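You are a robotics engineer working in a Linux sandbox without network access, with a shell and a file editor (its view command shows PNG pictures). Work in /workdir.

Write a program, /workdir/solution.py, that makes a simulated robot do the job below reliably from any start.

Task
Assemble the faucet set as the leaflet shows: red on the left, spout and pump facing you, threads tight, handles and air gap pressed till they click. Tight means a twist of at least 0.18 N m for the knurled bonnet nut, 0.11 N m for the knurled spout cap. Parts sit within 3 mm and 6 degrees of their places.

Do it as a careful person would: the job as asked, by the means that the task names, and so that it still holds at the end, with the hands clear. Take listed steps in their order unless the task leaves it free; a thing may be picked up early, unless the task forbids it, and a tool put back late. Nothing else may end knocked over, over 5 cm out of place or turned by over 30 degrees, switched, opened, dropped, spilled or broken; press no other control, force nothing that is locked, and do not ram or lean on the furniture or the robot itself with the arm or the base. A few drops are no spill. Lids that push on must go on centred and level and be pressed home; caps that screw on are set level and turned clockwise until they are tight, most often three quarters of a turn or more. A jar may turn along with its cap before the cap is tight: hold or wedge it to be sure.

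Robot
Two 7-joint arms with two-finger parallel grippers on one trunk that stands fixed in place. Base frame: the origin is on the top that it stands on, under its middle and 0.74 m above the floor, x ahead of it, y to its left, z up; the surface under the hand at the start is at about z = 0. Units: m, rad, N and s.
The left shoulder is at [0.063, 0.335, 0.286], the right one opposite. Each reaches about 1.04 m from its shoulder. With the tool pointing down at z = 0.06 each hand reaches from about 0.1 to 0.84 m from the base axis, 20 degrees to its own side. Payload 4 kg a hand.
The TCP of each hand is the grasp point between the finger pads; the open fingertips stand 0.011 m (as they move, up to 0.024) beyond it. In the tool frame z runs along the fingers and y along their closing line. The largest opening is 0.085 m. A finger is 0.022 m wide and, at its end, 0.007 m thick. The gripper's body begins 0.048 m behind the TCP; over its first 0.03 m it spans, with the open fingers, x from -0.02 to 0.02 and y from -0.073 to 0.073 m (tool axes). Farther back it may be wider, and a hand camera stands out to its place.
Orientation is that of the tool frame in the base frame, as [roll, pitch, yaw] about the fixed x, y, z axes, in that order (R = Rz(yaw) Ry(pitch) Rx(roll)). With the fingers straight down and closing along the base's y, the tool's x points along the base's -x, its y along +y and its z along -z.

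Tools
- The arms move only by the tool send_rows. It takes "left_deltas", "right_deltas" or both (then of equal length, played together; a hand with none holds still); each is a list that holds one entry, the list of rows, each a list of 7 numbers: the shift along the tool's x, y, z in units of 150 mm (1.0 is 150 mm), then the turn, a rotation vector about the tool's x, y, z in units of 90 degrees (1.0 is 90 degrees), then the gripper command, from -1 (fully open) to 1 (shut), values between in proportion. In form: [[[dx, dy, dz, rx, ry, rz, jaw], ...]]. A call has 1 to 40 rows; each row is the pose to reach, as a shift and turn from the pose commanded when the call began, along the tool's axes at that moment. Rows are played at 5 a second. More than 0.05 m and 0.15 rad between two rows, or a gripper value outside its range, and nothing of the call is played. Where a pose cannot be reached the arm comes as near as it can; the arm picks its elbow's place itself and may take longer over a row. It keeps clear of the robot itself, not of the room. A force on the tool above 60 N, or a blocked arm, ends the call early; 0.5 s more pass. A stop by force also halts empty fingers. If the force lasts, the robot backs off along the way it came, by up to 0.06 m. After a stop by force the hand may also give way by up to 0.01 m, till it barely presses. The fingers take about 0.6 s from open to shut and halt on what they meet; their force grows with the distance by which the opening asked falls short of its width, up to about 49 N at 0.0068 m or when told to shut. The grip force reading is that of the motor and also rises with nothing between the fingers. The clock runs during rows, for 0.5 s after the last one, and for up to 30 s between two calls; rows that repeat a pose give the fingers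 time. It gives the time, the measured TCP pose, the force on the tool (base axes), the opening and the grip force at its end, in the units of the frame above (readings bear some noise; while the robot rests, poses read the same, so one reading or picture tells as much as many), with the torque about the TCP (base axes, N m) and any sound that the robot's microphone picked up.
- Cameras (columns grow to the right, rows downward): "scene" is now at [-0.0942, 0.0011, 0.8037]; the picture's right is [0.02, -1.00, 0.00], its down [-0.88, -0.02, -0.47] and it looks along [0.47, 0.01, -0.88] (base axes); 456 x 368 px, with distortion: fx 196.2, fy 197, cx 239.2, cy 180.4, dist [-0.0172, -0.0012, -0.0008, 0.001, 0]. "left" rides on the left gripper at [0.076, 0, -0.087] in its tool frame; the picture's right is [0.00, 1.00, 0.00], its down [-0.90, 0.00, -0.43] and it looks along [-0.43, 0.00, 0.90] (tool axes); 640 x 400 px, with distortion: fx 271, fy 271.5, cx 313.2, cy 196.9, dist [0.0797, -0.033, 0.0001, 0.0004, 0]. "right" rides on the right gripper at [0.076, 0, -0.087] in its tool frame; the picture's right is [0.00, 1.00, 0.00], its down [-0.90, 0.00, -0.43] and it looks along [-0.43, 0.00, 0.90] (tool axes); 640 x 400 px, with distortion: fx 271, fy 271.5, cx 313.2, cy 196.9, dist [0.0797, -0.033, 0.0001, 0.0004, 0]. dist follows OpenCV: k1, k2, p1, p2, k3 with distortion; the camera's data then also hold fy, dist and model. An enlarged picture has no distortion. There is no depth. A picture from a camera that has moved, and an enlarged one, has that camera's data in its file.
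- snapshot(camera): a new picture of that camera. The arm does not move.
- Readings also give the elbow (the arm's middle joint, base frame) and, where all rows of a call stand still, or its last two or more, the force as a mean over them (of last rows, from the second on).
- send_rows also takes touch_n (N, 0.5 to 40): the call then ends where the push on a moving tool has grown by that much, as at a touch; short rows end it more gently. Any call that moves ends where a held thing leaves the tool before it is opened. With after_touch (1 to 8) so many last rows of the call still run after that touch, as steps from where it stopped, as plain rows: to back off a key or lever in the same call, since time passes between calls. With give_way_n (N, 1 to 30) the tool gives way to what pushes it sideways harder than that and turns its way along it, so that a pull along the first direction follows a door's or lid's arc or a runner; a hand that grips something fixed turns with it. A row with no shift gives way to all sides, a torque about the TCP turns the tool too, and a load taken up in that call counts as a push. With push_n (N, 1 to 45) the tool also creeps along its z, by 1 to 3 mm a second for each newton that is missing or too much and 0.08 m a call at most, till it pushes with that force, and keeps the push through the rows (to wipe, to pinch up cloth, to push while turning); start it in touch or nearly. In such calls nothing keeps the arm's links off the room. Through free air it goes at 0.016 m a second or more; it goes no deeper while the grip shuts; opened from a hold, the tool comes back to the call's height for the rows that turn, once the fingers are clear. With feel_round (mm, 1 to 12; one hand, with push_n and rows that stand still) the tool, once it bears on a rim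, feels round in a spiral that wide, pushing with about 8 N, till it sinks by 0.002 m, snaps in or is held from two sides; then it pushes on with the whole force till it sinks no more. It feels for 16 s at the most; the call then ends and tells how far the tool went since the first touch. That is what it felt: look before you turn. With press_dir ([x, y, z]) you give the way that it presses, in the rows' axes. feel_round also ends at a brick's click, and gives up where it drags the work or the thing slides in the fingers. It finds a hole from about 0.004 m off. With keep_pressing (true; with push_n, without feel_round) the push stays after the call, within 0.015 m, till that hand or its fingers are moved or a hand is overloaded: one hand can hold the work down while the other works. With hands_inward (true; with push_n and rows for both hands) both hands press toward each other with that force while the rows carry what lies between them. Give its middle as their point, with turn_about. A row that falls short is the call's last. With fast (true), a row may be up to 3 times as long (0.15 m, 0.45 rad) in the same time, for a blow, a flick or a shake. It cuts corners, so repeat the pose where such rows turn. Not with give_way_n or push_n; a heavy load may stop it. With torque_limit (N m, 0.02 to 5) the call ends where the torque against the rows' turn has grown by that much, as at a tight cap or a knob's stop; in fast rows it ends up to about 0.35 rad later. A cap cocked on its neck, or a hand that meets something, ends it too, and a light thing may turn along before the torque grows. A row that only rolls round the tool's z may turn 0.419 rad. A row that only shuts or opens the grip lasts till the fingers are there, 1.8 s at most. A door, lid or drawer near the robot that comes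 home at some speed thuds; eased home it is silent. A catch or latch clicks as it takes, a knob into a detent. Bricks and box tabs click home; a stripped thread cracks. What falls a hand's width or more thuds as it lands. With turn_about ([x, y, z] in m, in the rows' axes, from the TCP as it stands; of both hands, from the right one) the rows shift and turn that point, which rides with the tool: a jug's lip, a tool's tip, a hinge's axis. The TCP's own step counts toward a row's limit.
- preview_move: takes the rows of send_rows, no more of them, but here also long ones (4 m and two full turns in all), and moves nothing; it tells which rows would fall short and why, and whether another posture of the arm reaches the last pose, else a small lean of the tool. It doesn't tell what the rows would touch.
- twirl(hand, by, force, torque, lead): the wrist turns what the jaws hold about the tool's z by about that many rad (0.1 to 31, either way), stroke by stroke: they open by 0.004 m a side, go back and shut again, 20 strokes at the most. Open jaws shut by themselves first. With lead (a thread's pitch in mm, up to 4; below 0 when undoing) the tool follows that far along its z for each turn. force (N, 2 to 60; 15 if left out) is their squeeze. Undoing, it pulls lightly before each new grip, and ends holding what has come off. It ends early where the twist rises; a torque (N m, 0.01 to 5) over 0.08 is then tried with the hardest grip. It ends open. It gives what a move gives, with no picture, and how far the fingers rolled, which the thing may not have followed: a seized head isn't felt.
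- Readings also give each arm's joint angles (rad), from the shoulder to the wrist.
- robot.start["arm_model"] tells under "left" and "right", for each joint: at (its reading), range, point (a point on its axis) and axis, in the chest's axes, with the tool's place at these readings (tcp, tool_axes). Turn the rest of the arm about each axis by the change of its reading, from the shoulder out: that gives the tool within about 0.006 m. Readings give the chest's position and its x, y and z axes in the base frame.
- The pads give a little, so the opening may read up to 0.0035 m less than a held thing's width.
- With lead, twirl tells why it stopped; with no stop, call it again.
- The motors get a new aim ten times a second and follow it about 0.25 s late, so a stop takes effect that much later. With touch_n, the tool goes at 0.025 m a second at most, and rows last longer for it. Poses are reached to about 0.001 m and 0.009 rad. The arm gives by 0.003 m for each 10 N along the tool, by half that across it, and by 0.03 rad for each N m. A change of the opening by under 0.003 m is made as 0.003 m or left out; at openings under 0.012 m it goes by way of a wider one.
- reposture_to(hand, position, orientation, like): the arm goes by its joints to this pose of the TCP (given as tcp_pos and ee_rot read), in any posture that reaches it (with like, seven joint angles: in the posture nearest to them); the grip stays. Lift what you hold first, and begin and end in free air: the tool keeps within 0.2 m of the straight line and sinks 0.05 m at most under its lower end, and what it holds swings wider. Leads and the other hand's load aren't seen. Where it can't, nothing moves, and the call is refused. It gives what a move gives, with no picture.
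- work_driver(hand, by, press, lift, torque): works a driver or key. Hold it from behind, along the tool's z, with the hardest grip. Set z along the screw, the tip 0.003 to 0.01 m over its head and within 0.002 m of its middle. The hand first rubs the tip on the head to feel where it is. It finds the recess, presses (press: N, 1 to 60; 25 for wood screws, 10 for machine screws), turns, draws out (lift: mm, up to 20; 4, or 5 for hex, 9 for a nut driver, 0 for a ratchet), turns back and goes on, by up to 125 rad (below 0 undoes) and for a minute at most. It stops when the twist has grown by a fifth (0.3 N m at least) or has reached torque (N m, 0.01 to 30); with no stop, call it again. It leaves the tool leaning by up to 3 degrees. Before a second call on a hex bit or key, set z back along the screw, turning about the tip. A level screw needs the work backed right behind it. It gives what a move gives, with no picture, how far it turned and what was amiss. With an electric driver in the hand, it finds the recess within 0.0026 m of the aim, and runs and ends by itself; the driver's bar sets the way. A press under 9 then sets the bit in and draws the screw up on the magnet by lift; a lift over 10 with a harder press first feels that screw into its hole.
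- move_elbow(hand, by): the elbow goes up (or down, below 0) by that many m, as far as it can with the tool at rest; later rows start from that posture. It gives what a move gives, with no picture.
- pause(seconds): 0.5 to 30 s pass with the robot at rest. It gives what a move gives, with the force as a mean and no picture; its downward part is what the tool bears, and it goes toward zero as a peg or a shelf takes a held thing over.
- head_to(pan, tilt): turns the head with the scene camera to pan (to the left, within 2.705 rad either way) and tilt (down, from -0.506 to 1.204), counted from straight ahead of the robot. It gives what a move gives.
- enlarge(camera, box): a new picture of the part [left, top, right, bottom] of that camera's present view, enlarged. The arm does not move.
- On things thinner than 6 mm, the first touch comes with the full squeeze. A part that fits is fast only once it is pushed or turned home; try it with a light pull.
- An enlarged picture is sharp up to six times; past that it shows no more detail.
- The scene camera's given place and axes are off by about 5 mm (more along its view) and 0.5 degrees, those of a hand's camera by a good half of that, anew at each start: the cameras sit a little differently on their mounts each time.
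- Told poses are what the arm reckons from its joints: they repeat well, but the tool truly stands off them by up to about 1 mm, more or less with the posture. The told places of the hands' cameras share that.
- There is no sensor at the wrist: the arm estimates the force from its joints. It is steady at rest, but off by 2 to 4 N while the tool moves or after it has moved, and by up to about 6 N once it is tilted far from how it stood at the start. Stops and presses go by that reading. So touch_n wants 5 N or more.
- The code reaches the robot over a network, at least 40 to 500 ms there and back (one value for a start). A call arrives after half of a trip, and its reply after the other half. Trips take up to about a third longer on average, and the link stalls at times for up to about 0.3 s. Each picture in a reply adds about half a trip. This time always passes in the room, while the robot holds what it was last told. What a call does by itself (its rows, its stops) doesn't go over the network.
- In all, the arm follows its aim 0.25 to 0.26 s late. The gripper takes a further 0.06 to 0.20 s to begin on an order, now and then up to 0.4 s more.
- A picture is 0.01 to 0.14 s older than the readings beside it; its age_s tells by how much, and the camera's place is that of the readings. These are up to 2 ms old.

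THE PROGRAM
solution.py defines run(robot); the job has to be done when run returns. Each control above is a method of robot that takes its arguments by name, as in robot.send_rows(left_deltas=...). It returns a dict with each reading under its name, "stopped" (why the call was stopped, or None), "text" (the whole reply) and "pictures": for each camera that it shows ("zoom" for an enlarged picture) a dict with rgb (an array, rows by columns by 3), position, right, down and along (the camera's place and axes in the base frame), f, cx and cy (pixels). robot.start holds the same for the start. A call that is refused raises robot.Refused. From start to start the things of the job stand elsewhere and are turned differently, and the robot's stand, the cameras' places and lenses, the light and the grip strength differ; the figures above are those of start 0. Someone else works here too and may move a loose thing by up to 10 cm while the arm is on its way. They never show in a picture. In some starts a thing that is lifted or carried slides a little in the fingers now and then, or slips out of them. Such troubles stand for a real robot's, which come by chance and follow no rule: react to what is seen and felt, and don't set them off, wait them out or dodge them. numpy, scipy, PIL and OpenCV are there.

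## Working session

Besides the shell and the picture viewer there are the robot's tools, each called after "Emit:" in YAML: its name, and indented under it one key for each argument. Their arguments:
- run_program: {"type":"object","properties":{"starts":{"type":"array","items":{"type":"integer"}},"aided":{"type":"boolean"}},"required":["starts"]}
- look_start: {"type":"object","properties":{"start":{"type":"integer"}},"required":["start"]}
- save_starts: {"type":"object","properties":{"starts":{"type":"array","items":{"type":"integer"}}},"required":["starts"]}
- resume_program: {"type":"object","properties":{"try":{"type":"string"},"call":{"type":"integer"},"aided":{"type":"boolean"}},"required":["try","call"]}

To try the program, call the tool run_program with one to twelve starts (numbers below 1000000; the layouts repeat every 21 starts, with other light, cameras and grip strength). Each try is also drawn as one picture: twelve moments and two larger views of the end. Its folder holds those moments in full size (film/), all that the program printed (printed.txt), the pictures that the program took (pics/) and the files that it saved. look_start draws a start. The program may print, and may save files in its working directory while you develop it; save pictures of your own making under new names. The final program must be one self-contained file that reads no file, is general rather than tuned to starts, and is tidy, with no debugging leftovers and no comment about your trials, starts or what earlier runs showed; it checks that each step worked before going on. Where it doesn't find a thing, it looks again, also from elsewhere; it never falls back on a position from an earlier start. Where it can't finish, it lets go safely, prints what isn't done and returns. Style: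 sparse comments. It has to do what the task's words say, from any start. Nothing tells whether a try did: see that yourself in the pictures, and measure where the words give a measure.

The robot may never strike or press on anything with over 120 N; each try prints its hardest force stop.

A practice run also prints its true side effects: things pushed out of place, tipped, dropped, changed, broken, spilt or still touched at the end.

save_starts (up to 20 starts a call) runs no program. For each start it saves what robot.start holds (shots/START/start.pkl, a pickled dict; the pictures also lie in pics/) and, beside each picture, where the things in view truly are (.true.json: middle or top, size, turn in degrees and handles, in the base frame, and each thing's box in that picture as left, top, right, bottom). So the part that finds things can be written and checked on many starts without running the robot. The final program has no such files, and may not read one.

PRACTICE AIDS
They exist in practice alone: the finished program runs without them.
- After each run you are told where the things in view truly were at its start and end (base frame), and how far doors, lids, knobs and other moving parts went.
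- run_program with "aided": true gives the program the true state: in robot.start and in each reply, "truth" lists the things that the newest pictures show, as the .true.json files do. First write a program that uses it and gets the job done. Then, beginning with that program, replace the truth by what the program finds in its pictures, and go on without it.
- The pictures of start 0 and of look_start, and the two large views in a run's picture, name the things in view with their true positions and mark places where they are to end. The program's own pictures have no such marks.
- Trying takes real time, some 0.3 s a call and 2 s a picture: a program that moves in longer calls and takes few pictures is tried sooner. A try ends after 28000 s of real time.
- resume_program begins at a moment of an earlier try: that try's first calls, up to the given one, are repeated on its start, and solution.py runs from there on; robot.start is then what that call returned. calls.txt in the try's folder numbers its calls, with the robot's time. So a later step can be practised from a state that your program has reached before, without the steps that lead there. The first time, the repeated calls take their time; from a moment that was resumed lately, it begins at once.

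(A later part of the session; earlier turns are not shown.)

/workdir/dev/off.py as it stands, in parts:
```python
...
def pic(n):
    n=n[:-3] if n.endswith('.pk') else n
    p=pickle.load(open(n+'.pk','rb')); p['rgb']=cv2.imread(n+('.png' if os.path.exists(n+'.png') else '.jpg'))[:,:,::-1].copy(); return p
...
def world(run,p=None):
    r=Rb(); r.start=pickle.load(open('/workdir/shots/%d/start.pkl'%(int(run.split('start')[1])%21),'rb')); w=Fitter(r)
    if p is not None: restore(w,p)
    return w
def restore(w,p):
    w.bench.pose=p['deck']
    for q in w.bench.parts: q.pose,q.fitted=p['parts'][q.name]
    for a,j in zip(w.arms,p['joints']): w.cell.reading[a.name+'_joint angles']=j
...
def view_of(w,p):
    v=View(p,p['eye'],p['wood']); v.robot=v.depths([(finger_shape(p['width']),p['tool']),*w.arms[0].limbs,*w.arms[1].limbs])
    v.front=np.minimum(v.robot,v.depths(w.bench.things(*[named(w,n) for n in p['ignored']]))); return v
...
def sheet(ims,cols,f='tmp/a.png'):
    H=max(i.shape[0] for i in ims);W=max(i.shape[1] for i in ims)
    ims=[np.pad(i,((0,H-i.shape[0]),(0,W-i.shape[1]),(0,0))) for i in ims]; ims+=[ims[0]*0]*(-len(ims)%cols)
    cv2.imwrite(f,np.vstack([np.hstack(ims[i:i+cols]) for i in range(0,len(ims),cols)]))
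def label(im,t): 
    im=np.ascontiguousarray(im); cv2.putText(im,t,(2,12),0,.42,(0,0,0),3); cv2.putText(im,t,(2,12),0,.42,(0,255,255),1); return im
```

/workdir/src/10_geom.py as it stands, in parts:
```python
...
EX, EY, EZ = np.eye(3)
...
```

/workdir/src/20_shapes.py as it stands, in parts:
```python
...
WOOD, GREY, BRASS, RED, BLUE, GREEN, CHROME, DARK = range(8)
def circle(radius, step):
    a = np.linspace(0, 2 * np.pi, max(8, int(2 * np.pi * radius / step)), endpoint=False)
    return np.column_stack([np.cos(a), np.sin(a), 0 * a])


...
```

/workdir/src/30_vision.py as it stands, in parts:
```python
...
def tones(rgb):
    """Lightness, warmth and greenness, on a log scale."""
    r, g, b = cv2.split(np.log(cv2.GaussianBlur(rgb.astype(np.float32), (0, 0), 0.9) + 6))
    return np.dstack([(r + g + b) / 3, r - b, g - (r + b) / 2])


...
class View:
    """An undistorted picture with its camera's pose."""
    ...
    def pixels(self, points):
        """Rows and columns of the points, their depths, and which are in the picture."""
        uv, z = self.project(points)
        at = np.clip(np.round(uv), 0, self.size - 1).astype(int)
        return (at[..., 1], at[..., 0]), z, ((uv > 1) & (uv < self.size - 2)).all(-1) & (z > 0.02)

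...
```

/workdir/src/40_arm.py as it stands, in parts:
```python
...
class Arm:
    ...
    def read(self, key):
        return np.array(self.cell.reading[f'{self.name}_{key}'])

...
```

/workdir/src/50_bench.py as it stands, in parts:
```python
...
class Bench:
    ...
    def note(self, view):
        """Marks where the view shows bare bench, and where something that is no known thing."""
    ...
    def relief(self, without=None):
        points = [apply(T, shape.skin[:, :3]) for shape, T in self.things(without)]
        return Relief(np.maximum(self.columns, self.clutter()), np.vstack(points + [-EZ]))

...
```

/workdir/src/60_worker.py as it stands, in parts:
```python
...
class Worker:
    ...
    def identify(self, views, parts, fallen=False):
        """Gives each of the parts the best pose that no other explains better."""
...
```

View /workdir/tmp/a.png

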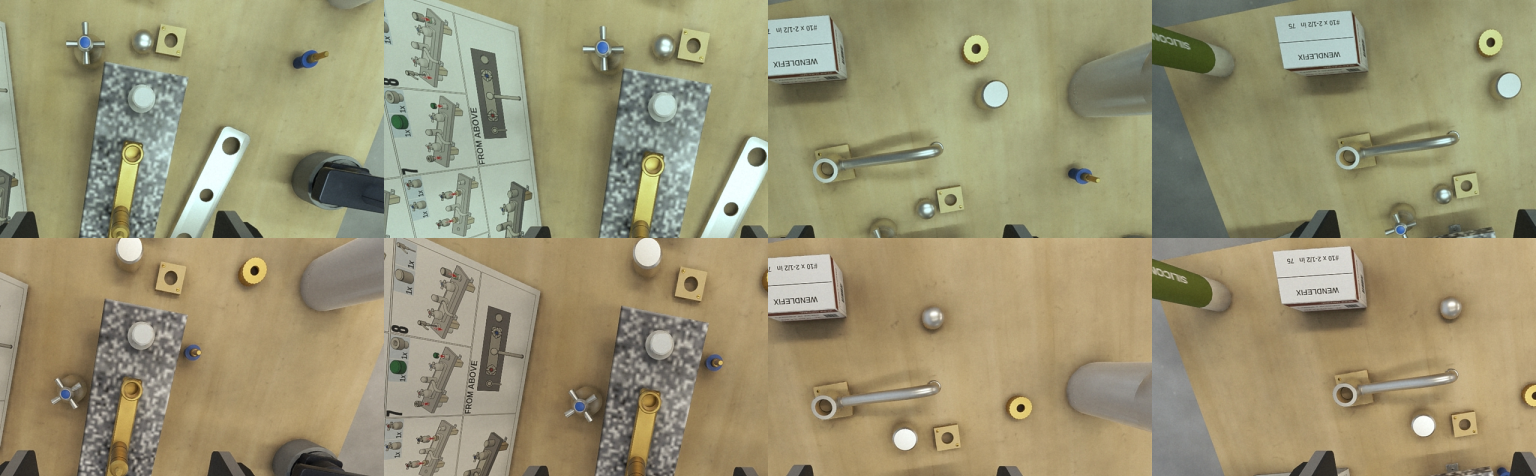

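```bash
cd /workdir && cat > tmp/v6.py <<'E'
exec(open('dev/off.py').read())
# colours of nut tops, in all saved survey views and start shots
rows=[]
for run in sorted(glob.glob('runs/011_*'))+sorted(glob.glob('runs/008_*')):
    fs=sorted(glob.glob(run+'/v*_survey.pk'))
    if not fs: print(run,os.listdir(run)[:12]); continue
    for f in fs:
        p=pic(f)
        if 'eye' not in p: print(p.keys()); break
        v=View(p,p['eye'],p['wood'])
        for t in p['truth'] or []:
            if t['name']=='knurled bonnet nut':
                P=np.array(t['centre'])+EZ*.009+circle(1,.3)*.014
                at,z,ins=v.pixels(P)
                if ins.all():
                    tone=v.tones[...,1:][at]-p['wood']
                    print(f[5:],np.median(p['rgb'][at],0),'woodrgb',np.median(p['rgb'].reshape(-1,3),0),np.median(tone,0),'brass %.2f'%v.colours[BRASS][at].mean())
E
python3 tmp/v6.py 2>&1 | head -70
```

```text
011_start1/v0027_survey.pk [186.  150.   81.5] woodrgb [142. 119.  87.] [0.29 0.12] brass 1.00
011_start1/v0028_survey.pk [194. 158.  87.] woodrgb [145. 123.  91.] [0.29 0.12] brass 1.00
011_start1/v0043_survey.pk [230.  204.5 113. ] woodrgb [161. 143. 107.] [0.23 0.14] brass 1.00
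011_start1/v0047_survey.pk [226.5 204.5 119. ] woodrgb [176. 154. 115.] [0.18 0.13] brass 1.00
011_start16/v0020_survey.pk [193.5 150.   74. ] woodrgb [175. 144. 100.] [0.34 0.12] brass 1.00
011_start16/v0021_survey.pk [179.5 139.5  68.5] woodrgb [163. 134.  93.] [0.34 0.12] brass 1.00
011_start16/v0024_survey.pk [255. 227. 130.] woodrgb [169. 136.  91.] [0.08 0.12] brass 0.42
011_start16/v0025_survey.pk [254.5 220.  125. ] woodrgb [159. 127.  86.] [0.11 0.12] brass 0.49
011_start16/v0044_survey.pk [208.  220.5 154. ] woodrgb [157. 157. 116.] [-0.01  0.06] brass 0.00
011_start16/v0045_survey.pk [205.  218.5 149.5] woodrgb [146. 146. 106.] [-0.    0.06] brass 0.00
runs/008_start0 ['scene_l.pk', 'film', 'cal0_left.png', 'calls.txt', 'solution.py', 'cal2_right.pk', 'scene_l.png', 'out_right.pk', 'cal2_left.png', 'in_right.pk', 'cal1_left.pk', 'out_left.png']
runs/008_start14 ['scene_l.pk', 'film', 'cal0_left.png', 'calls.txt', 'solution.py', 'cal2_right.pk', 'scene_l.png', 'out_right.pk', 'cal2_left.png', 'in_right.pk', 'cal1_left.pk', 'out_left.png']
runs/008_start15 ['scene_l.pk', 'film', 'cal0_left.png', 'calls.txt', 'solution.py', 'cal2_right.pk', 'scene_l.png', 'out_right.pk', 'cal2_left.png', 'in_right.pk', 'cal1_left.pk', 'out_left.png']
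runs/008_start17 ['scene_l.pk', 'film', 'cal0_left.png', 'calls.txt', 'solution.py', 'cal2_right.pk', 'scene_l.png', 'out_right.pk', 'cal2_left.png', 'in_right.pk', 'cal1_left.pk', 'out_left.png']
runs/008_start18 ['scene_l.pk', 'film', 'cal0_left.png', 'calls.txt', 'solution.py', 'cal2_right.pk', 'scene_l.png', 'out_right.pk', 'cal2_left.png', 'in_right.pk', 'cal1_left.pk', 'out_left.png']
runs/008_start19 ['scene_l.pk', 'film', 'cal0_left.png', 'calls.txt', 'solution.py', 'cal2_right.pk', 'scene_l.png', 'out_right.pk', 'cal2_left.png', 'in_right.pk', 'cal1_left.pk', 'out_left.png']
runs/008_start2 ['scene_l.pk', 'film', 'cal0_left.png', 'calls.txt', 'solution.py', 'cal2_right.pk', 'scene_l.png', 'out_right.pk', 'cal2_left.png', 'in_right.pk', 'cal1_left.pk', 'out_left.png']
runs/008_start3 ['scene_l.pk', 'film', 'cal0_left.png', 'calls.txt', 'solution.py', 'cal2_right.pk', 'scene_l.png', 'out_right.pk', 'cal2_left.png', 'in_right.pk', 'cal1_left.pk', 'out_left.png']
runs/008_start5 ['scene_l.pk', 'film', 'cal0_left.png', 'calls.txt', 'solution.py', 'cal2_right.pk', 'scene_l.png', 'out_right.pk', 'cal2_left.png', 'in_right.pk', 'cal1_left.pk', 'out_left.png']
runs/008_start6 ['scene_l.pk', 'film', 'cal0_left.png', 'calls.txt', 'solution.py', 'cal2_right.pk', 'scene_l.png', 'out_right.pk', 'cal2_left.png', 'in_right.pk', 'cal1_left.pk', 'out_left.png']
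runs/008_start8 ['scene_l.pk', 'film', 'cal0_left.png', 'calls.txt', 'solution.py', 'cal2_right.pk', 'scene_l.png', 'out_right.pk', 'cal2_left.png', 'in_right.pk', 'cal1_left.pk', 'out_left.png']
runs/008_start9 ['scene_l.pk', 'film', 'cal0_left.png', 'calls.txt', 'solution.py', 'cal2_right.pk', 'scene_l.png', 'out_right.pk', 'cal2_left.png', 'in_right.pk', 'cal1_left.pk', 'out_left.png']
```

```bash
cd /workdir; cat tmp/p3.py; cat runs/011_start1/log.txt | sed -n '1,400p' | grep -n -i -A12 "===== soap pump" | cut -c1-220 | head -40
```

```text
exec(open('dev/off.py').read()); exec(open('dev/truth.py').read())
import json
class Rb: pass
ims=[]
for s,name in ((2,'soap pump'),(14,'air gap cap'),(16,'spout cap'),(19,'hot bonnet nut')):
    r=Rb(); r.start=pickle.load(open(f'shots/{s}/start.pkl','rb')); c=Cell(r); b=Bench(c.arms)
    th=list({(t['name'],tuple(t['centre'])):t for cam in ('scene','left','right') for t in json.load(open(f'shots/{s}/pics/000_{cam}.true.json'))['things']}.values())
    b.pose=true_parts(b.parts,th)
    for part in b.parts:
        if part.name==name: break
        part.pose=b.place(part)
    rel=b.relief(part); top=b.relief().top; i,j=cells(part.middle); pts=part.points(.004); room=b.room(rel,.03)
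    print(s,name,part.middle,(part.middle-b.pose[:3,3]),[t for t in th if t['name']==TN.get(name,name)][0])
    print('  sunk',np.array([rel.sunk(pts+w*.015+EZ*.002,0) for w in circle(1,.39)])*1000)
    print('  gain',np.array([room[cells(pts+w*.04)].mean()-room[cells(pts)].mean() for w in circle(1,.39)])*1000)
    im=cv2.applyColorMap((np.sqrt(np.pad(top,75)[i:i+150,j:j+150]/.36)*255).astype(np.uint8)[::-1,::-1],cv2.COLORMAP_TURBO)
    ims.append(label(cv2.resize(im,None,fx=2,fy=2,interpolation=0),f'{s} {name}'))
sheet(ims,4)
267:===== soap pump real 1246
268-532 t1345 confirm True like 0.91 1.00 0.90 err[ 1.6  0.  -0.8] lean 0/0
269-536 t1350 confirm True like 0.96 1.00 0.82 err[ 1.1 -0.1 -1.1] lean 0/0
270-536 t1350 approach left w26 open 40 tilt 15 cost 3.2 0.0 seats True at [507.6 385.3 112.6] slide [0. 0. 0.]
271-538 t1355 reach_in miss [-0.5 -0.6 -0.6]
272-542 load w26.0 moved [-1.  -0.1  1.2] [-0.2  0.1  0.7] like 0.99 0.99 0.87 err[ 0.2 -0.3 -1.4] lean 0/1
273-545 load w26.0 moved [ 0.3  0.5 -0.2] [-0.   0.1 -0.3] like 0.93 1.00 0.96 err[ 2.2 -1.2 -1.9] lean 0/0
274-546 t1367 sight_place shift [ 2.7 -0.  -0.1] 0.77
275-549 load w26.0 moved [-0.3  0.3 -0. ] [ 0.  -0.2 -0. ] like 0.96 1.00 0.95 err[ 2.1 -1.3 -1.6] lean 0/0
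276-550 t1372 sight_place shift [ 2.6 -0.3 -0.1] 0.72
277-    feel went [ -0.5   0.  -83.4] tip 112.0 foot 25.5 F [-0.4 -1.   4.8]
278-    push went [ 0.1 -0.1  0. ] tip 112.0 foot 25.5 F [-1.5  0.8 10.6]
279-553 load w26.0 moved [ 0.2 -0.1 -0.6] [-0.   0.6  0.1] like 0.97 1.00 0.72 err[ 2.9 -0.8 -1.7] lean 0/0
--
283:===== soap pump real 1297
284-!!!!! 558 soap pump there is no room to get at it
285:===== soap pump real 1298
286-!!!!! 560 soap pump there is no room to get at it
287:===== soap pump real 1300
288-!!!!! 562 soap pump there is no room to get at it
289:===== soap pump real 1302
290-!!!!! 564 soap pump there is no room to get at it
291:===== soap pump real 1304
292-!!!!! 566 soap pump there is no room to get at it
293-Traceback (most recent call last):
294-  File "solution.py", line 1874, in run
295-    try: w.work()
296-         ~~~~~~^^
297-  File "solution.py", line 1760, in work
298-    self.persist(part.name, self.install, part)
299-    ~~~~~~~~~~~~^^^^^^^^^^^^^^^^^^^^^^^^^^^^^^^
300-  File "solution.py", line 1751, in persist
301-    raise Trouble(f'gave up on the {name}')
302-<run_path>.Trouble: gave up on the soap pump
303-
```

```bash
cd /workdir && cat > tmp/v7.py <<'E'
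exec(open('dev/off.py').read())
ims=[]
for run in sys.argv[1:]:
    ps=[pic(f) for f in sorted(glob.glob(f'runs/{run}/v*_survey.pk'))]
    w=world(run); vs=[]
    for p in ps: restore(w,p); vs.append(view_of(w,p))
    t0=time.time(); w.identify(vs,w.bench.parts); print(run,'%.0fs'%(time.time()-t0),[q.name for q in w.bench.parts if q.pose is None])
    for v in vs: w.bench.note(v)
    top=w.bench.relief().top; im=cv2.applyColorMap((np.sqrt(top/.36)*255).astype(np.uint8),cv2.COLORMAP_TURBO)
    im[(top==0)&~w.bench.bare]=(90,90,90)
    ims.append(label(im[::-1,::-1][50:560,130:870].copy(),run))
sheet(ims,2)
E
OMP_NUM_THREADS=1 python3 tmp/v7.py 011_start1 011_start16
```

```text
011_start1 26s ['cold cartridge']
011_start16 23s []
```

View /workdir/tmp/a.png

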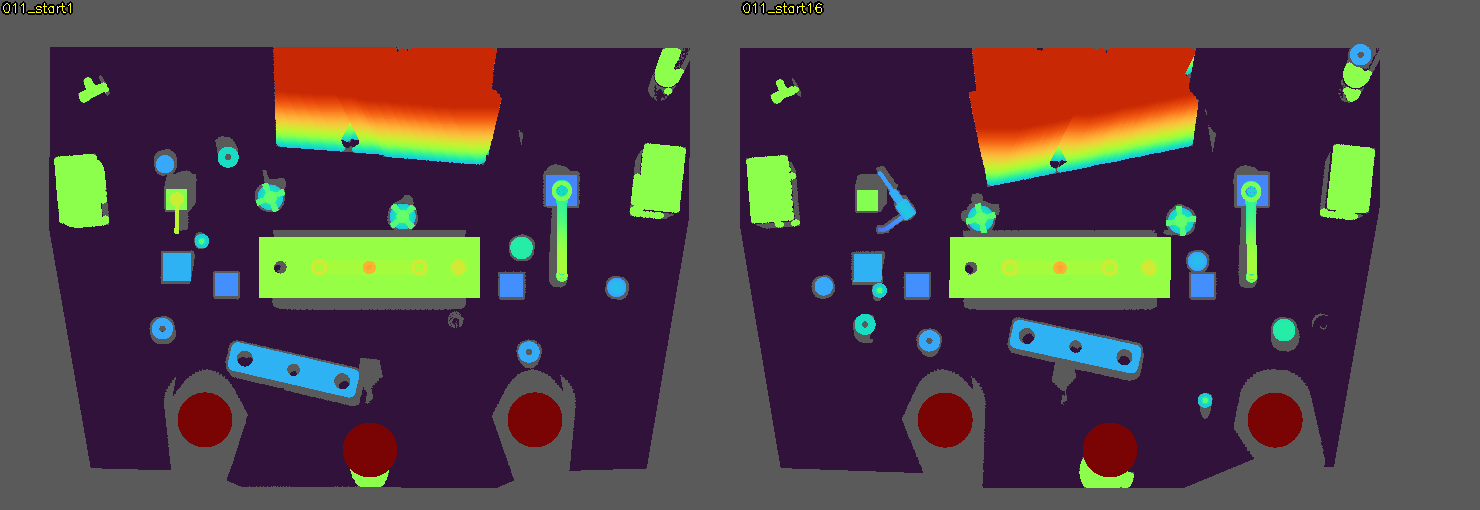

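```bash
cd /workdir && grep -n -E "=====|inspect|twirl|push" runs/011_start1/log.txt | cut -c1-250 | sed -n 1,90p; ls runs/011_start1 | grep -v '^v0'
```

```text
12:===== hot cartridge real 168
24:    push went [ -1.1   0.3 -23.8] tip 125.4 foot 91.5 F [-7.9  3.7 10.1]
27:103 inspect True like 0.98 0.92 0.86 off [ 0.7 -1.8 -1.1] lean 0.2 yaw -120.1 TRUE [  1. 100. 126.] yaw 174.0 tilt 0 z [0.094, 0.158]
28:===== cold cartridge real 217
41:    push went [ 0.2 -0.1  0. ] tip 127.0 foot 91.2 F [-2.3  1.8  9.7]
44:136 inspect True like 0.97 0.82 0.99 off [ 2.2 -1.8 -0.8] lean 0.5 yaw -165.0 TRUE [   0. -100.  126.] yaw 109.0 tilt 0 z [0.094, 0.158]
45:===== deck plate real 285
58:    push went [ 0.7  0.4 -0.7] tip 87.4 foot 83.3 F [-0.1 -0.8  7.4]
61:167 inspect True like 0.89 0.98 0.67 off [-0.2  0.3 -0.6] lean 0.4 yaw -1.1 TRUE [ 1.  1. 94.] yaw -91.0 tilt 0 z [0.084, 0.104]
62:===== hot bonnet nut real 345
73:    push went [ 0.5 -0.2 -0.8] tip 115.8 foot 109.1 F [ 0.2 -1.1  8.8]
76:196 inspect True like 0.96 0.93 0.84 off [ 0.1 -1.8  3. ] lean 0.3 yaw -30.2 TRUE [  0. 100. 125.] yaw -15.0 tilt 0 z [0.116, 0.134]
79:    > 203 twirl tighten install fingers rolled: 16.93 | strokes: 6
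80:    twirl went [ 0.2 -0.4 -5.5] tip 116.4  F [-2.6  0.5 -1. ]
81:    > 204 twirl tighten install fingers rolled: 1.588 | strokes: 3 | stopped: the twist at the wrist rose to the torque asked for
82:    twirl went [ 0.5  0.1 -0.1] tip 116.3  F [-2.2 -0.6  0.9]
83:207 inspect True like 0.95 0.86 0.84 off [ 0.7 -1.  -1.6] lean 0.2 yaw -30.2 TRUE [  0. 100. 120.] yaw -8.0 tilt 0 z [0.111, 0.129]
84:===== cold bonnet nut real 491
96:    push went [0. 0. 0.] tip 120.7 foot 114.5 F [-3.2  3.2  9.1]
99:234 inspect True like 0.94 0.94 0.90 off [ 0.9 -2.5  2.5] lean 0.1 yaw 150.1 TRUE [   0. -100.  125.] yaw -125.0 tilt 0 z [0.116, 0.134]
102:    > 241 twirl tighten install fingers rolled: 17.453 | strokes: 6
103:    twirl went [-2.5  0.4 -5.3] tip 117.2  F [-2.8 -1.   1.1]
104:    > 242 twirl tighten install fingers rolled: 1.239 | strokes: 3 | stopped: the twist at the wrist rose to the torque asked for
105:    twirl went [ 1.6  0.7 -0.2] tip 117.0  F [-1.4  0.9  0.9]
106:245 inspect True like 0.91 0.86 0.85 off [ 1.2 -1.4 -1.2] lean 0.0 yaw 150.1 TRUE [   0. -100.  120.] yaw -128.0 tilt 0 z [0.111, 0.129]
107:===== spout real 655
118:    push went [-0.4 -0.1 -0.4] tip 130.6 foot 103.1 F [-1.9  0.7  8.2]
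121:274 inspect True like 0.91 1.00 0.80 off [ 2.4  0.6 -0.7] lean 0.6 yaw -0.3 TRUE [-83.   0. 151.] yaw -90.0 tilt 1 z [0.101, 0.201]
122:===== spout cap real 721
134:    push went [0. 0. 0.] tip 178.1 foot 174.1 F [-2.2 -2.1 11.5]
137:301 inspect True like 0.88 1.00 1.00 off [-1.5 -0.5  5.7] lean 0.3 yaw 45.1 TRUE [  0.   0. 186.] yaw 123.0 tilt 0 z [0.174, 0.198]
140:    > 308 twirl tighten install fingers rolled: 15.708 | strokes: 6
141:    twirl went [ 1.  -0.6 -3.2] tip 179.4  F [-0.5 -0.6 -0.5]
142:    > 309 twirl tighten install fingers rolled: 2.496 | strokes: 3 | stopped: the twist at the wrist rose to the torque asked for
143:    twirl went [ 0.3  0.1 -0.1] tip 179.2  F [-0.4  0.6 -1.1]
144:312 inspect True like 0.87 1.00 1.00 off [-1.2  0.5  0.9] lean 0.3 yaw 45.1 TRUE [  0.   0. 181.] yaw 129.0 tilt 0 z [0.169, 0.193]
145:===== hot handle real 863
157:    push went [ 0.1 -0.4 -0.2] tip 155.7 foot 105.3 F [-1.6  0.2 10.7]
160:341 inspect True like 0.96 1.00 1.00 off [-0.1 -2.4  0.9] lean 0.3 yaw -0.1 TRUE [ -1. 100. 140.] yaw 90.0 tilt 0 z [0.106, 0.173]
164:    > 348 send_rows play push heard: snap
165:    push went [ 0.2  0.1 -1.1] tip 171.7  F [-5.3  6.1 30.9]
166:351 inspect True like 0.94 1.00 1.00 off [ 0.2 -2.3  0.1] lean 0.3 yaw 0.0 TRUE [  0. 100. 139.] yaw 90.0 tilt 0 z [0.105, 0.172]
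167:===== cold handle real 930
179:    push went [ 0.2 -0.5 -0.2] tip 114.4 foot 105.3 F [-0.9  1.5  9.1]
182:378 inspect True like 0.93 0.99 1.00 off [ 1.8 -3.2  0.6] lean 0.3 yaw 0.1 TRUE [   0. -101.  140.] yaw 90.0 tilt 0 z [0.106, 0.173]
186:    > 385 send_rows play push heard: snap
187:    push went [ 0.  -0.2 -1.4] tip 171.7  F [-6.9  7.7 29.4]
188:388 inspect True like 0.95 1.00 1.00 off [ 2.  -3.  -0.3] lean 0.2 yaw -0.0 TRUE [   0. -100.  139.] yaw 90.0 tilt 0 z [0.105, 0.172]
189:===== air gap cap real 1001
204:    push went [ 0.   0.2 -9.2] tip 111.7 foot 107.1 F [-4.9  4.6 10.2]
207:426 inspect True like 0.96 1.00 1.00 off [ 1.8 -3.2  0.7] lean 0.2 yaw -74.7 TRUE [   0. -178.  116.] yaw 101.0 tilt 0 z [0.107, 0.125]
211:    > 433 send_rows play push heard: snap
212:    push went [ 0.1  0.4 -1.5] tip 123.9  F [-8.1  9.6 29.2]
213:436 inspect True like 0.96 0.99 1.00 off [ 1.9 -2.8 -0.9] lean 0.5 yaw -74.7 TRUE [   0. -178.  115.] yaw 101.0 tilt 0 z [0.106, 0.124]
214:===== pump collar real 1068
226:    push went [ 0.3 -0.1  0. ] tip 104.1 foot 84.1 F [-1.9  2.3 11.5]
240:    push went [ 0.9 -0.3 -0.3] tip 85.9 foot 65.3 F [-2.5  1.1 11.3]
243:486 inspect True like 0.98 1.00 0.82 off [ 1.3 -1.5 -0.3] lean 0.1 yaw -89.9 TRUE [  0. 178.  84.] yaw -163.0 tilt 0 z [0.066, 0.102]
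244:===== air gap cover real 1170
257:    push went [ 0.3  0.3 -0.5] tip 108.3 foot 89.3 F [-1.8 -1.9  9.9]
260:517 inspect True like 0.75 1.00 1.00 off [-0.7  1.2  0.6] lean 0.1 yaw -180.0 TRUE [   0. -178.  112.] yaw 118.0 tilt 0 z [0.089, 0.135]
264:    > 524 send_rows play push heard: snap
265:    push went [-0.1 -0.2 -1.5] tip 133.6  F [-4.7 -3.1 29.1]
266:527 inspect True like 0.73 1.00 1.00 off [-1.   0.9 -0.7] lean 0.1 yaw -179.9 TRUE [   0. -178.  111.] yaw 118.0 tilt 0 z [0.088, 0.134]
267:===== soap pump real 1246
278:    push went [ 0.1 -0.1  0. ] tip 112.0 foot 25.5 F [-1.5  0.8 10.6]
281:556 inspect True like 0.95 1.00 0.80 off [-2.8  1.9 -1.1] lean 0.2 yaw 59.8 TRUE [-15. 152.  82.] yaw -31.0 tilt 0 z [0.027, 0.136]
283:===== soap pump real 1297
285:===== soap pump real 1298
287:===== soap pump real 1300
289:===== soap pump real 1302
291:===== soap pump real 1304
calls.txt
film
film.png
log.txt
pics
printed.txt
solution.py
```

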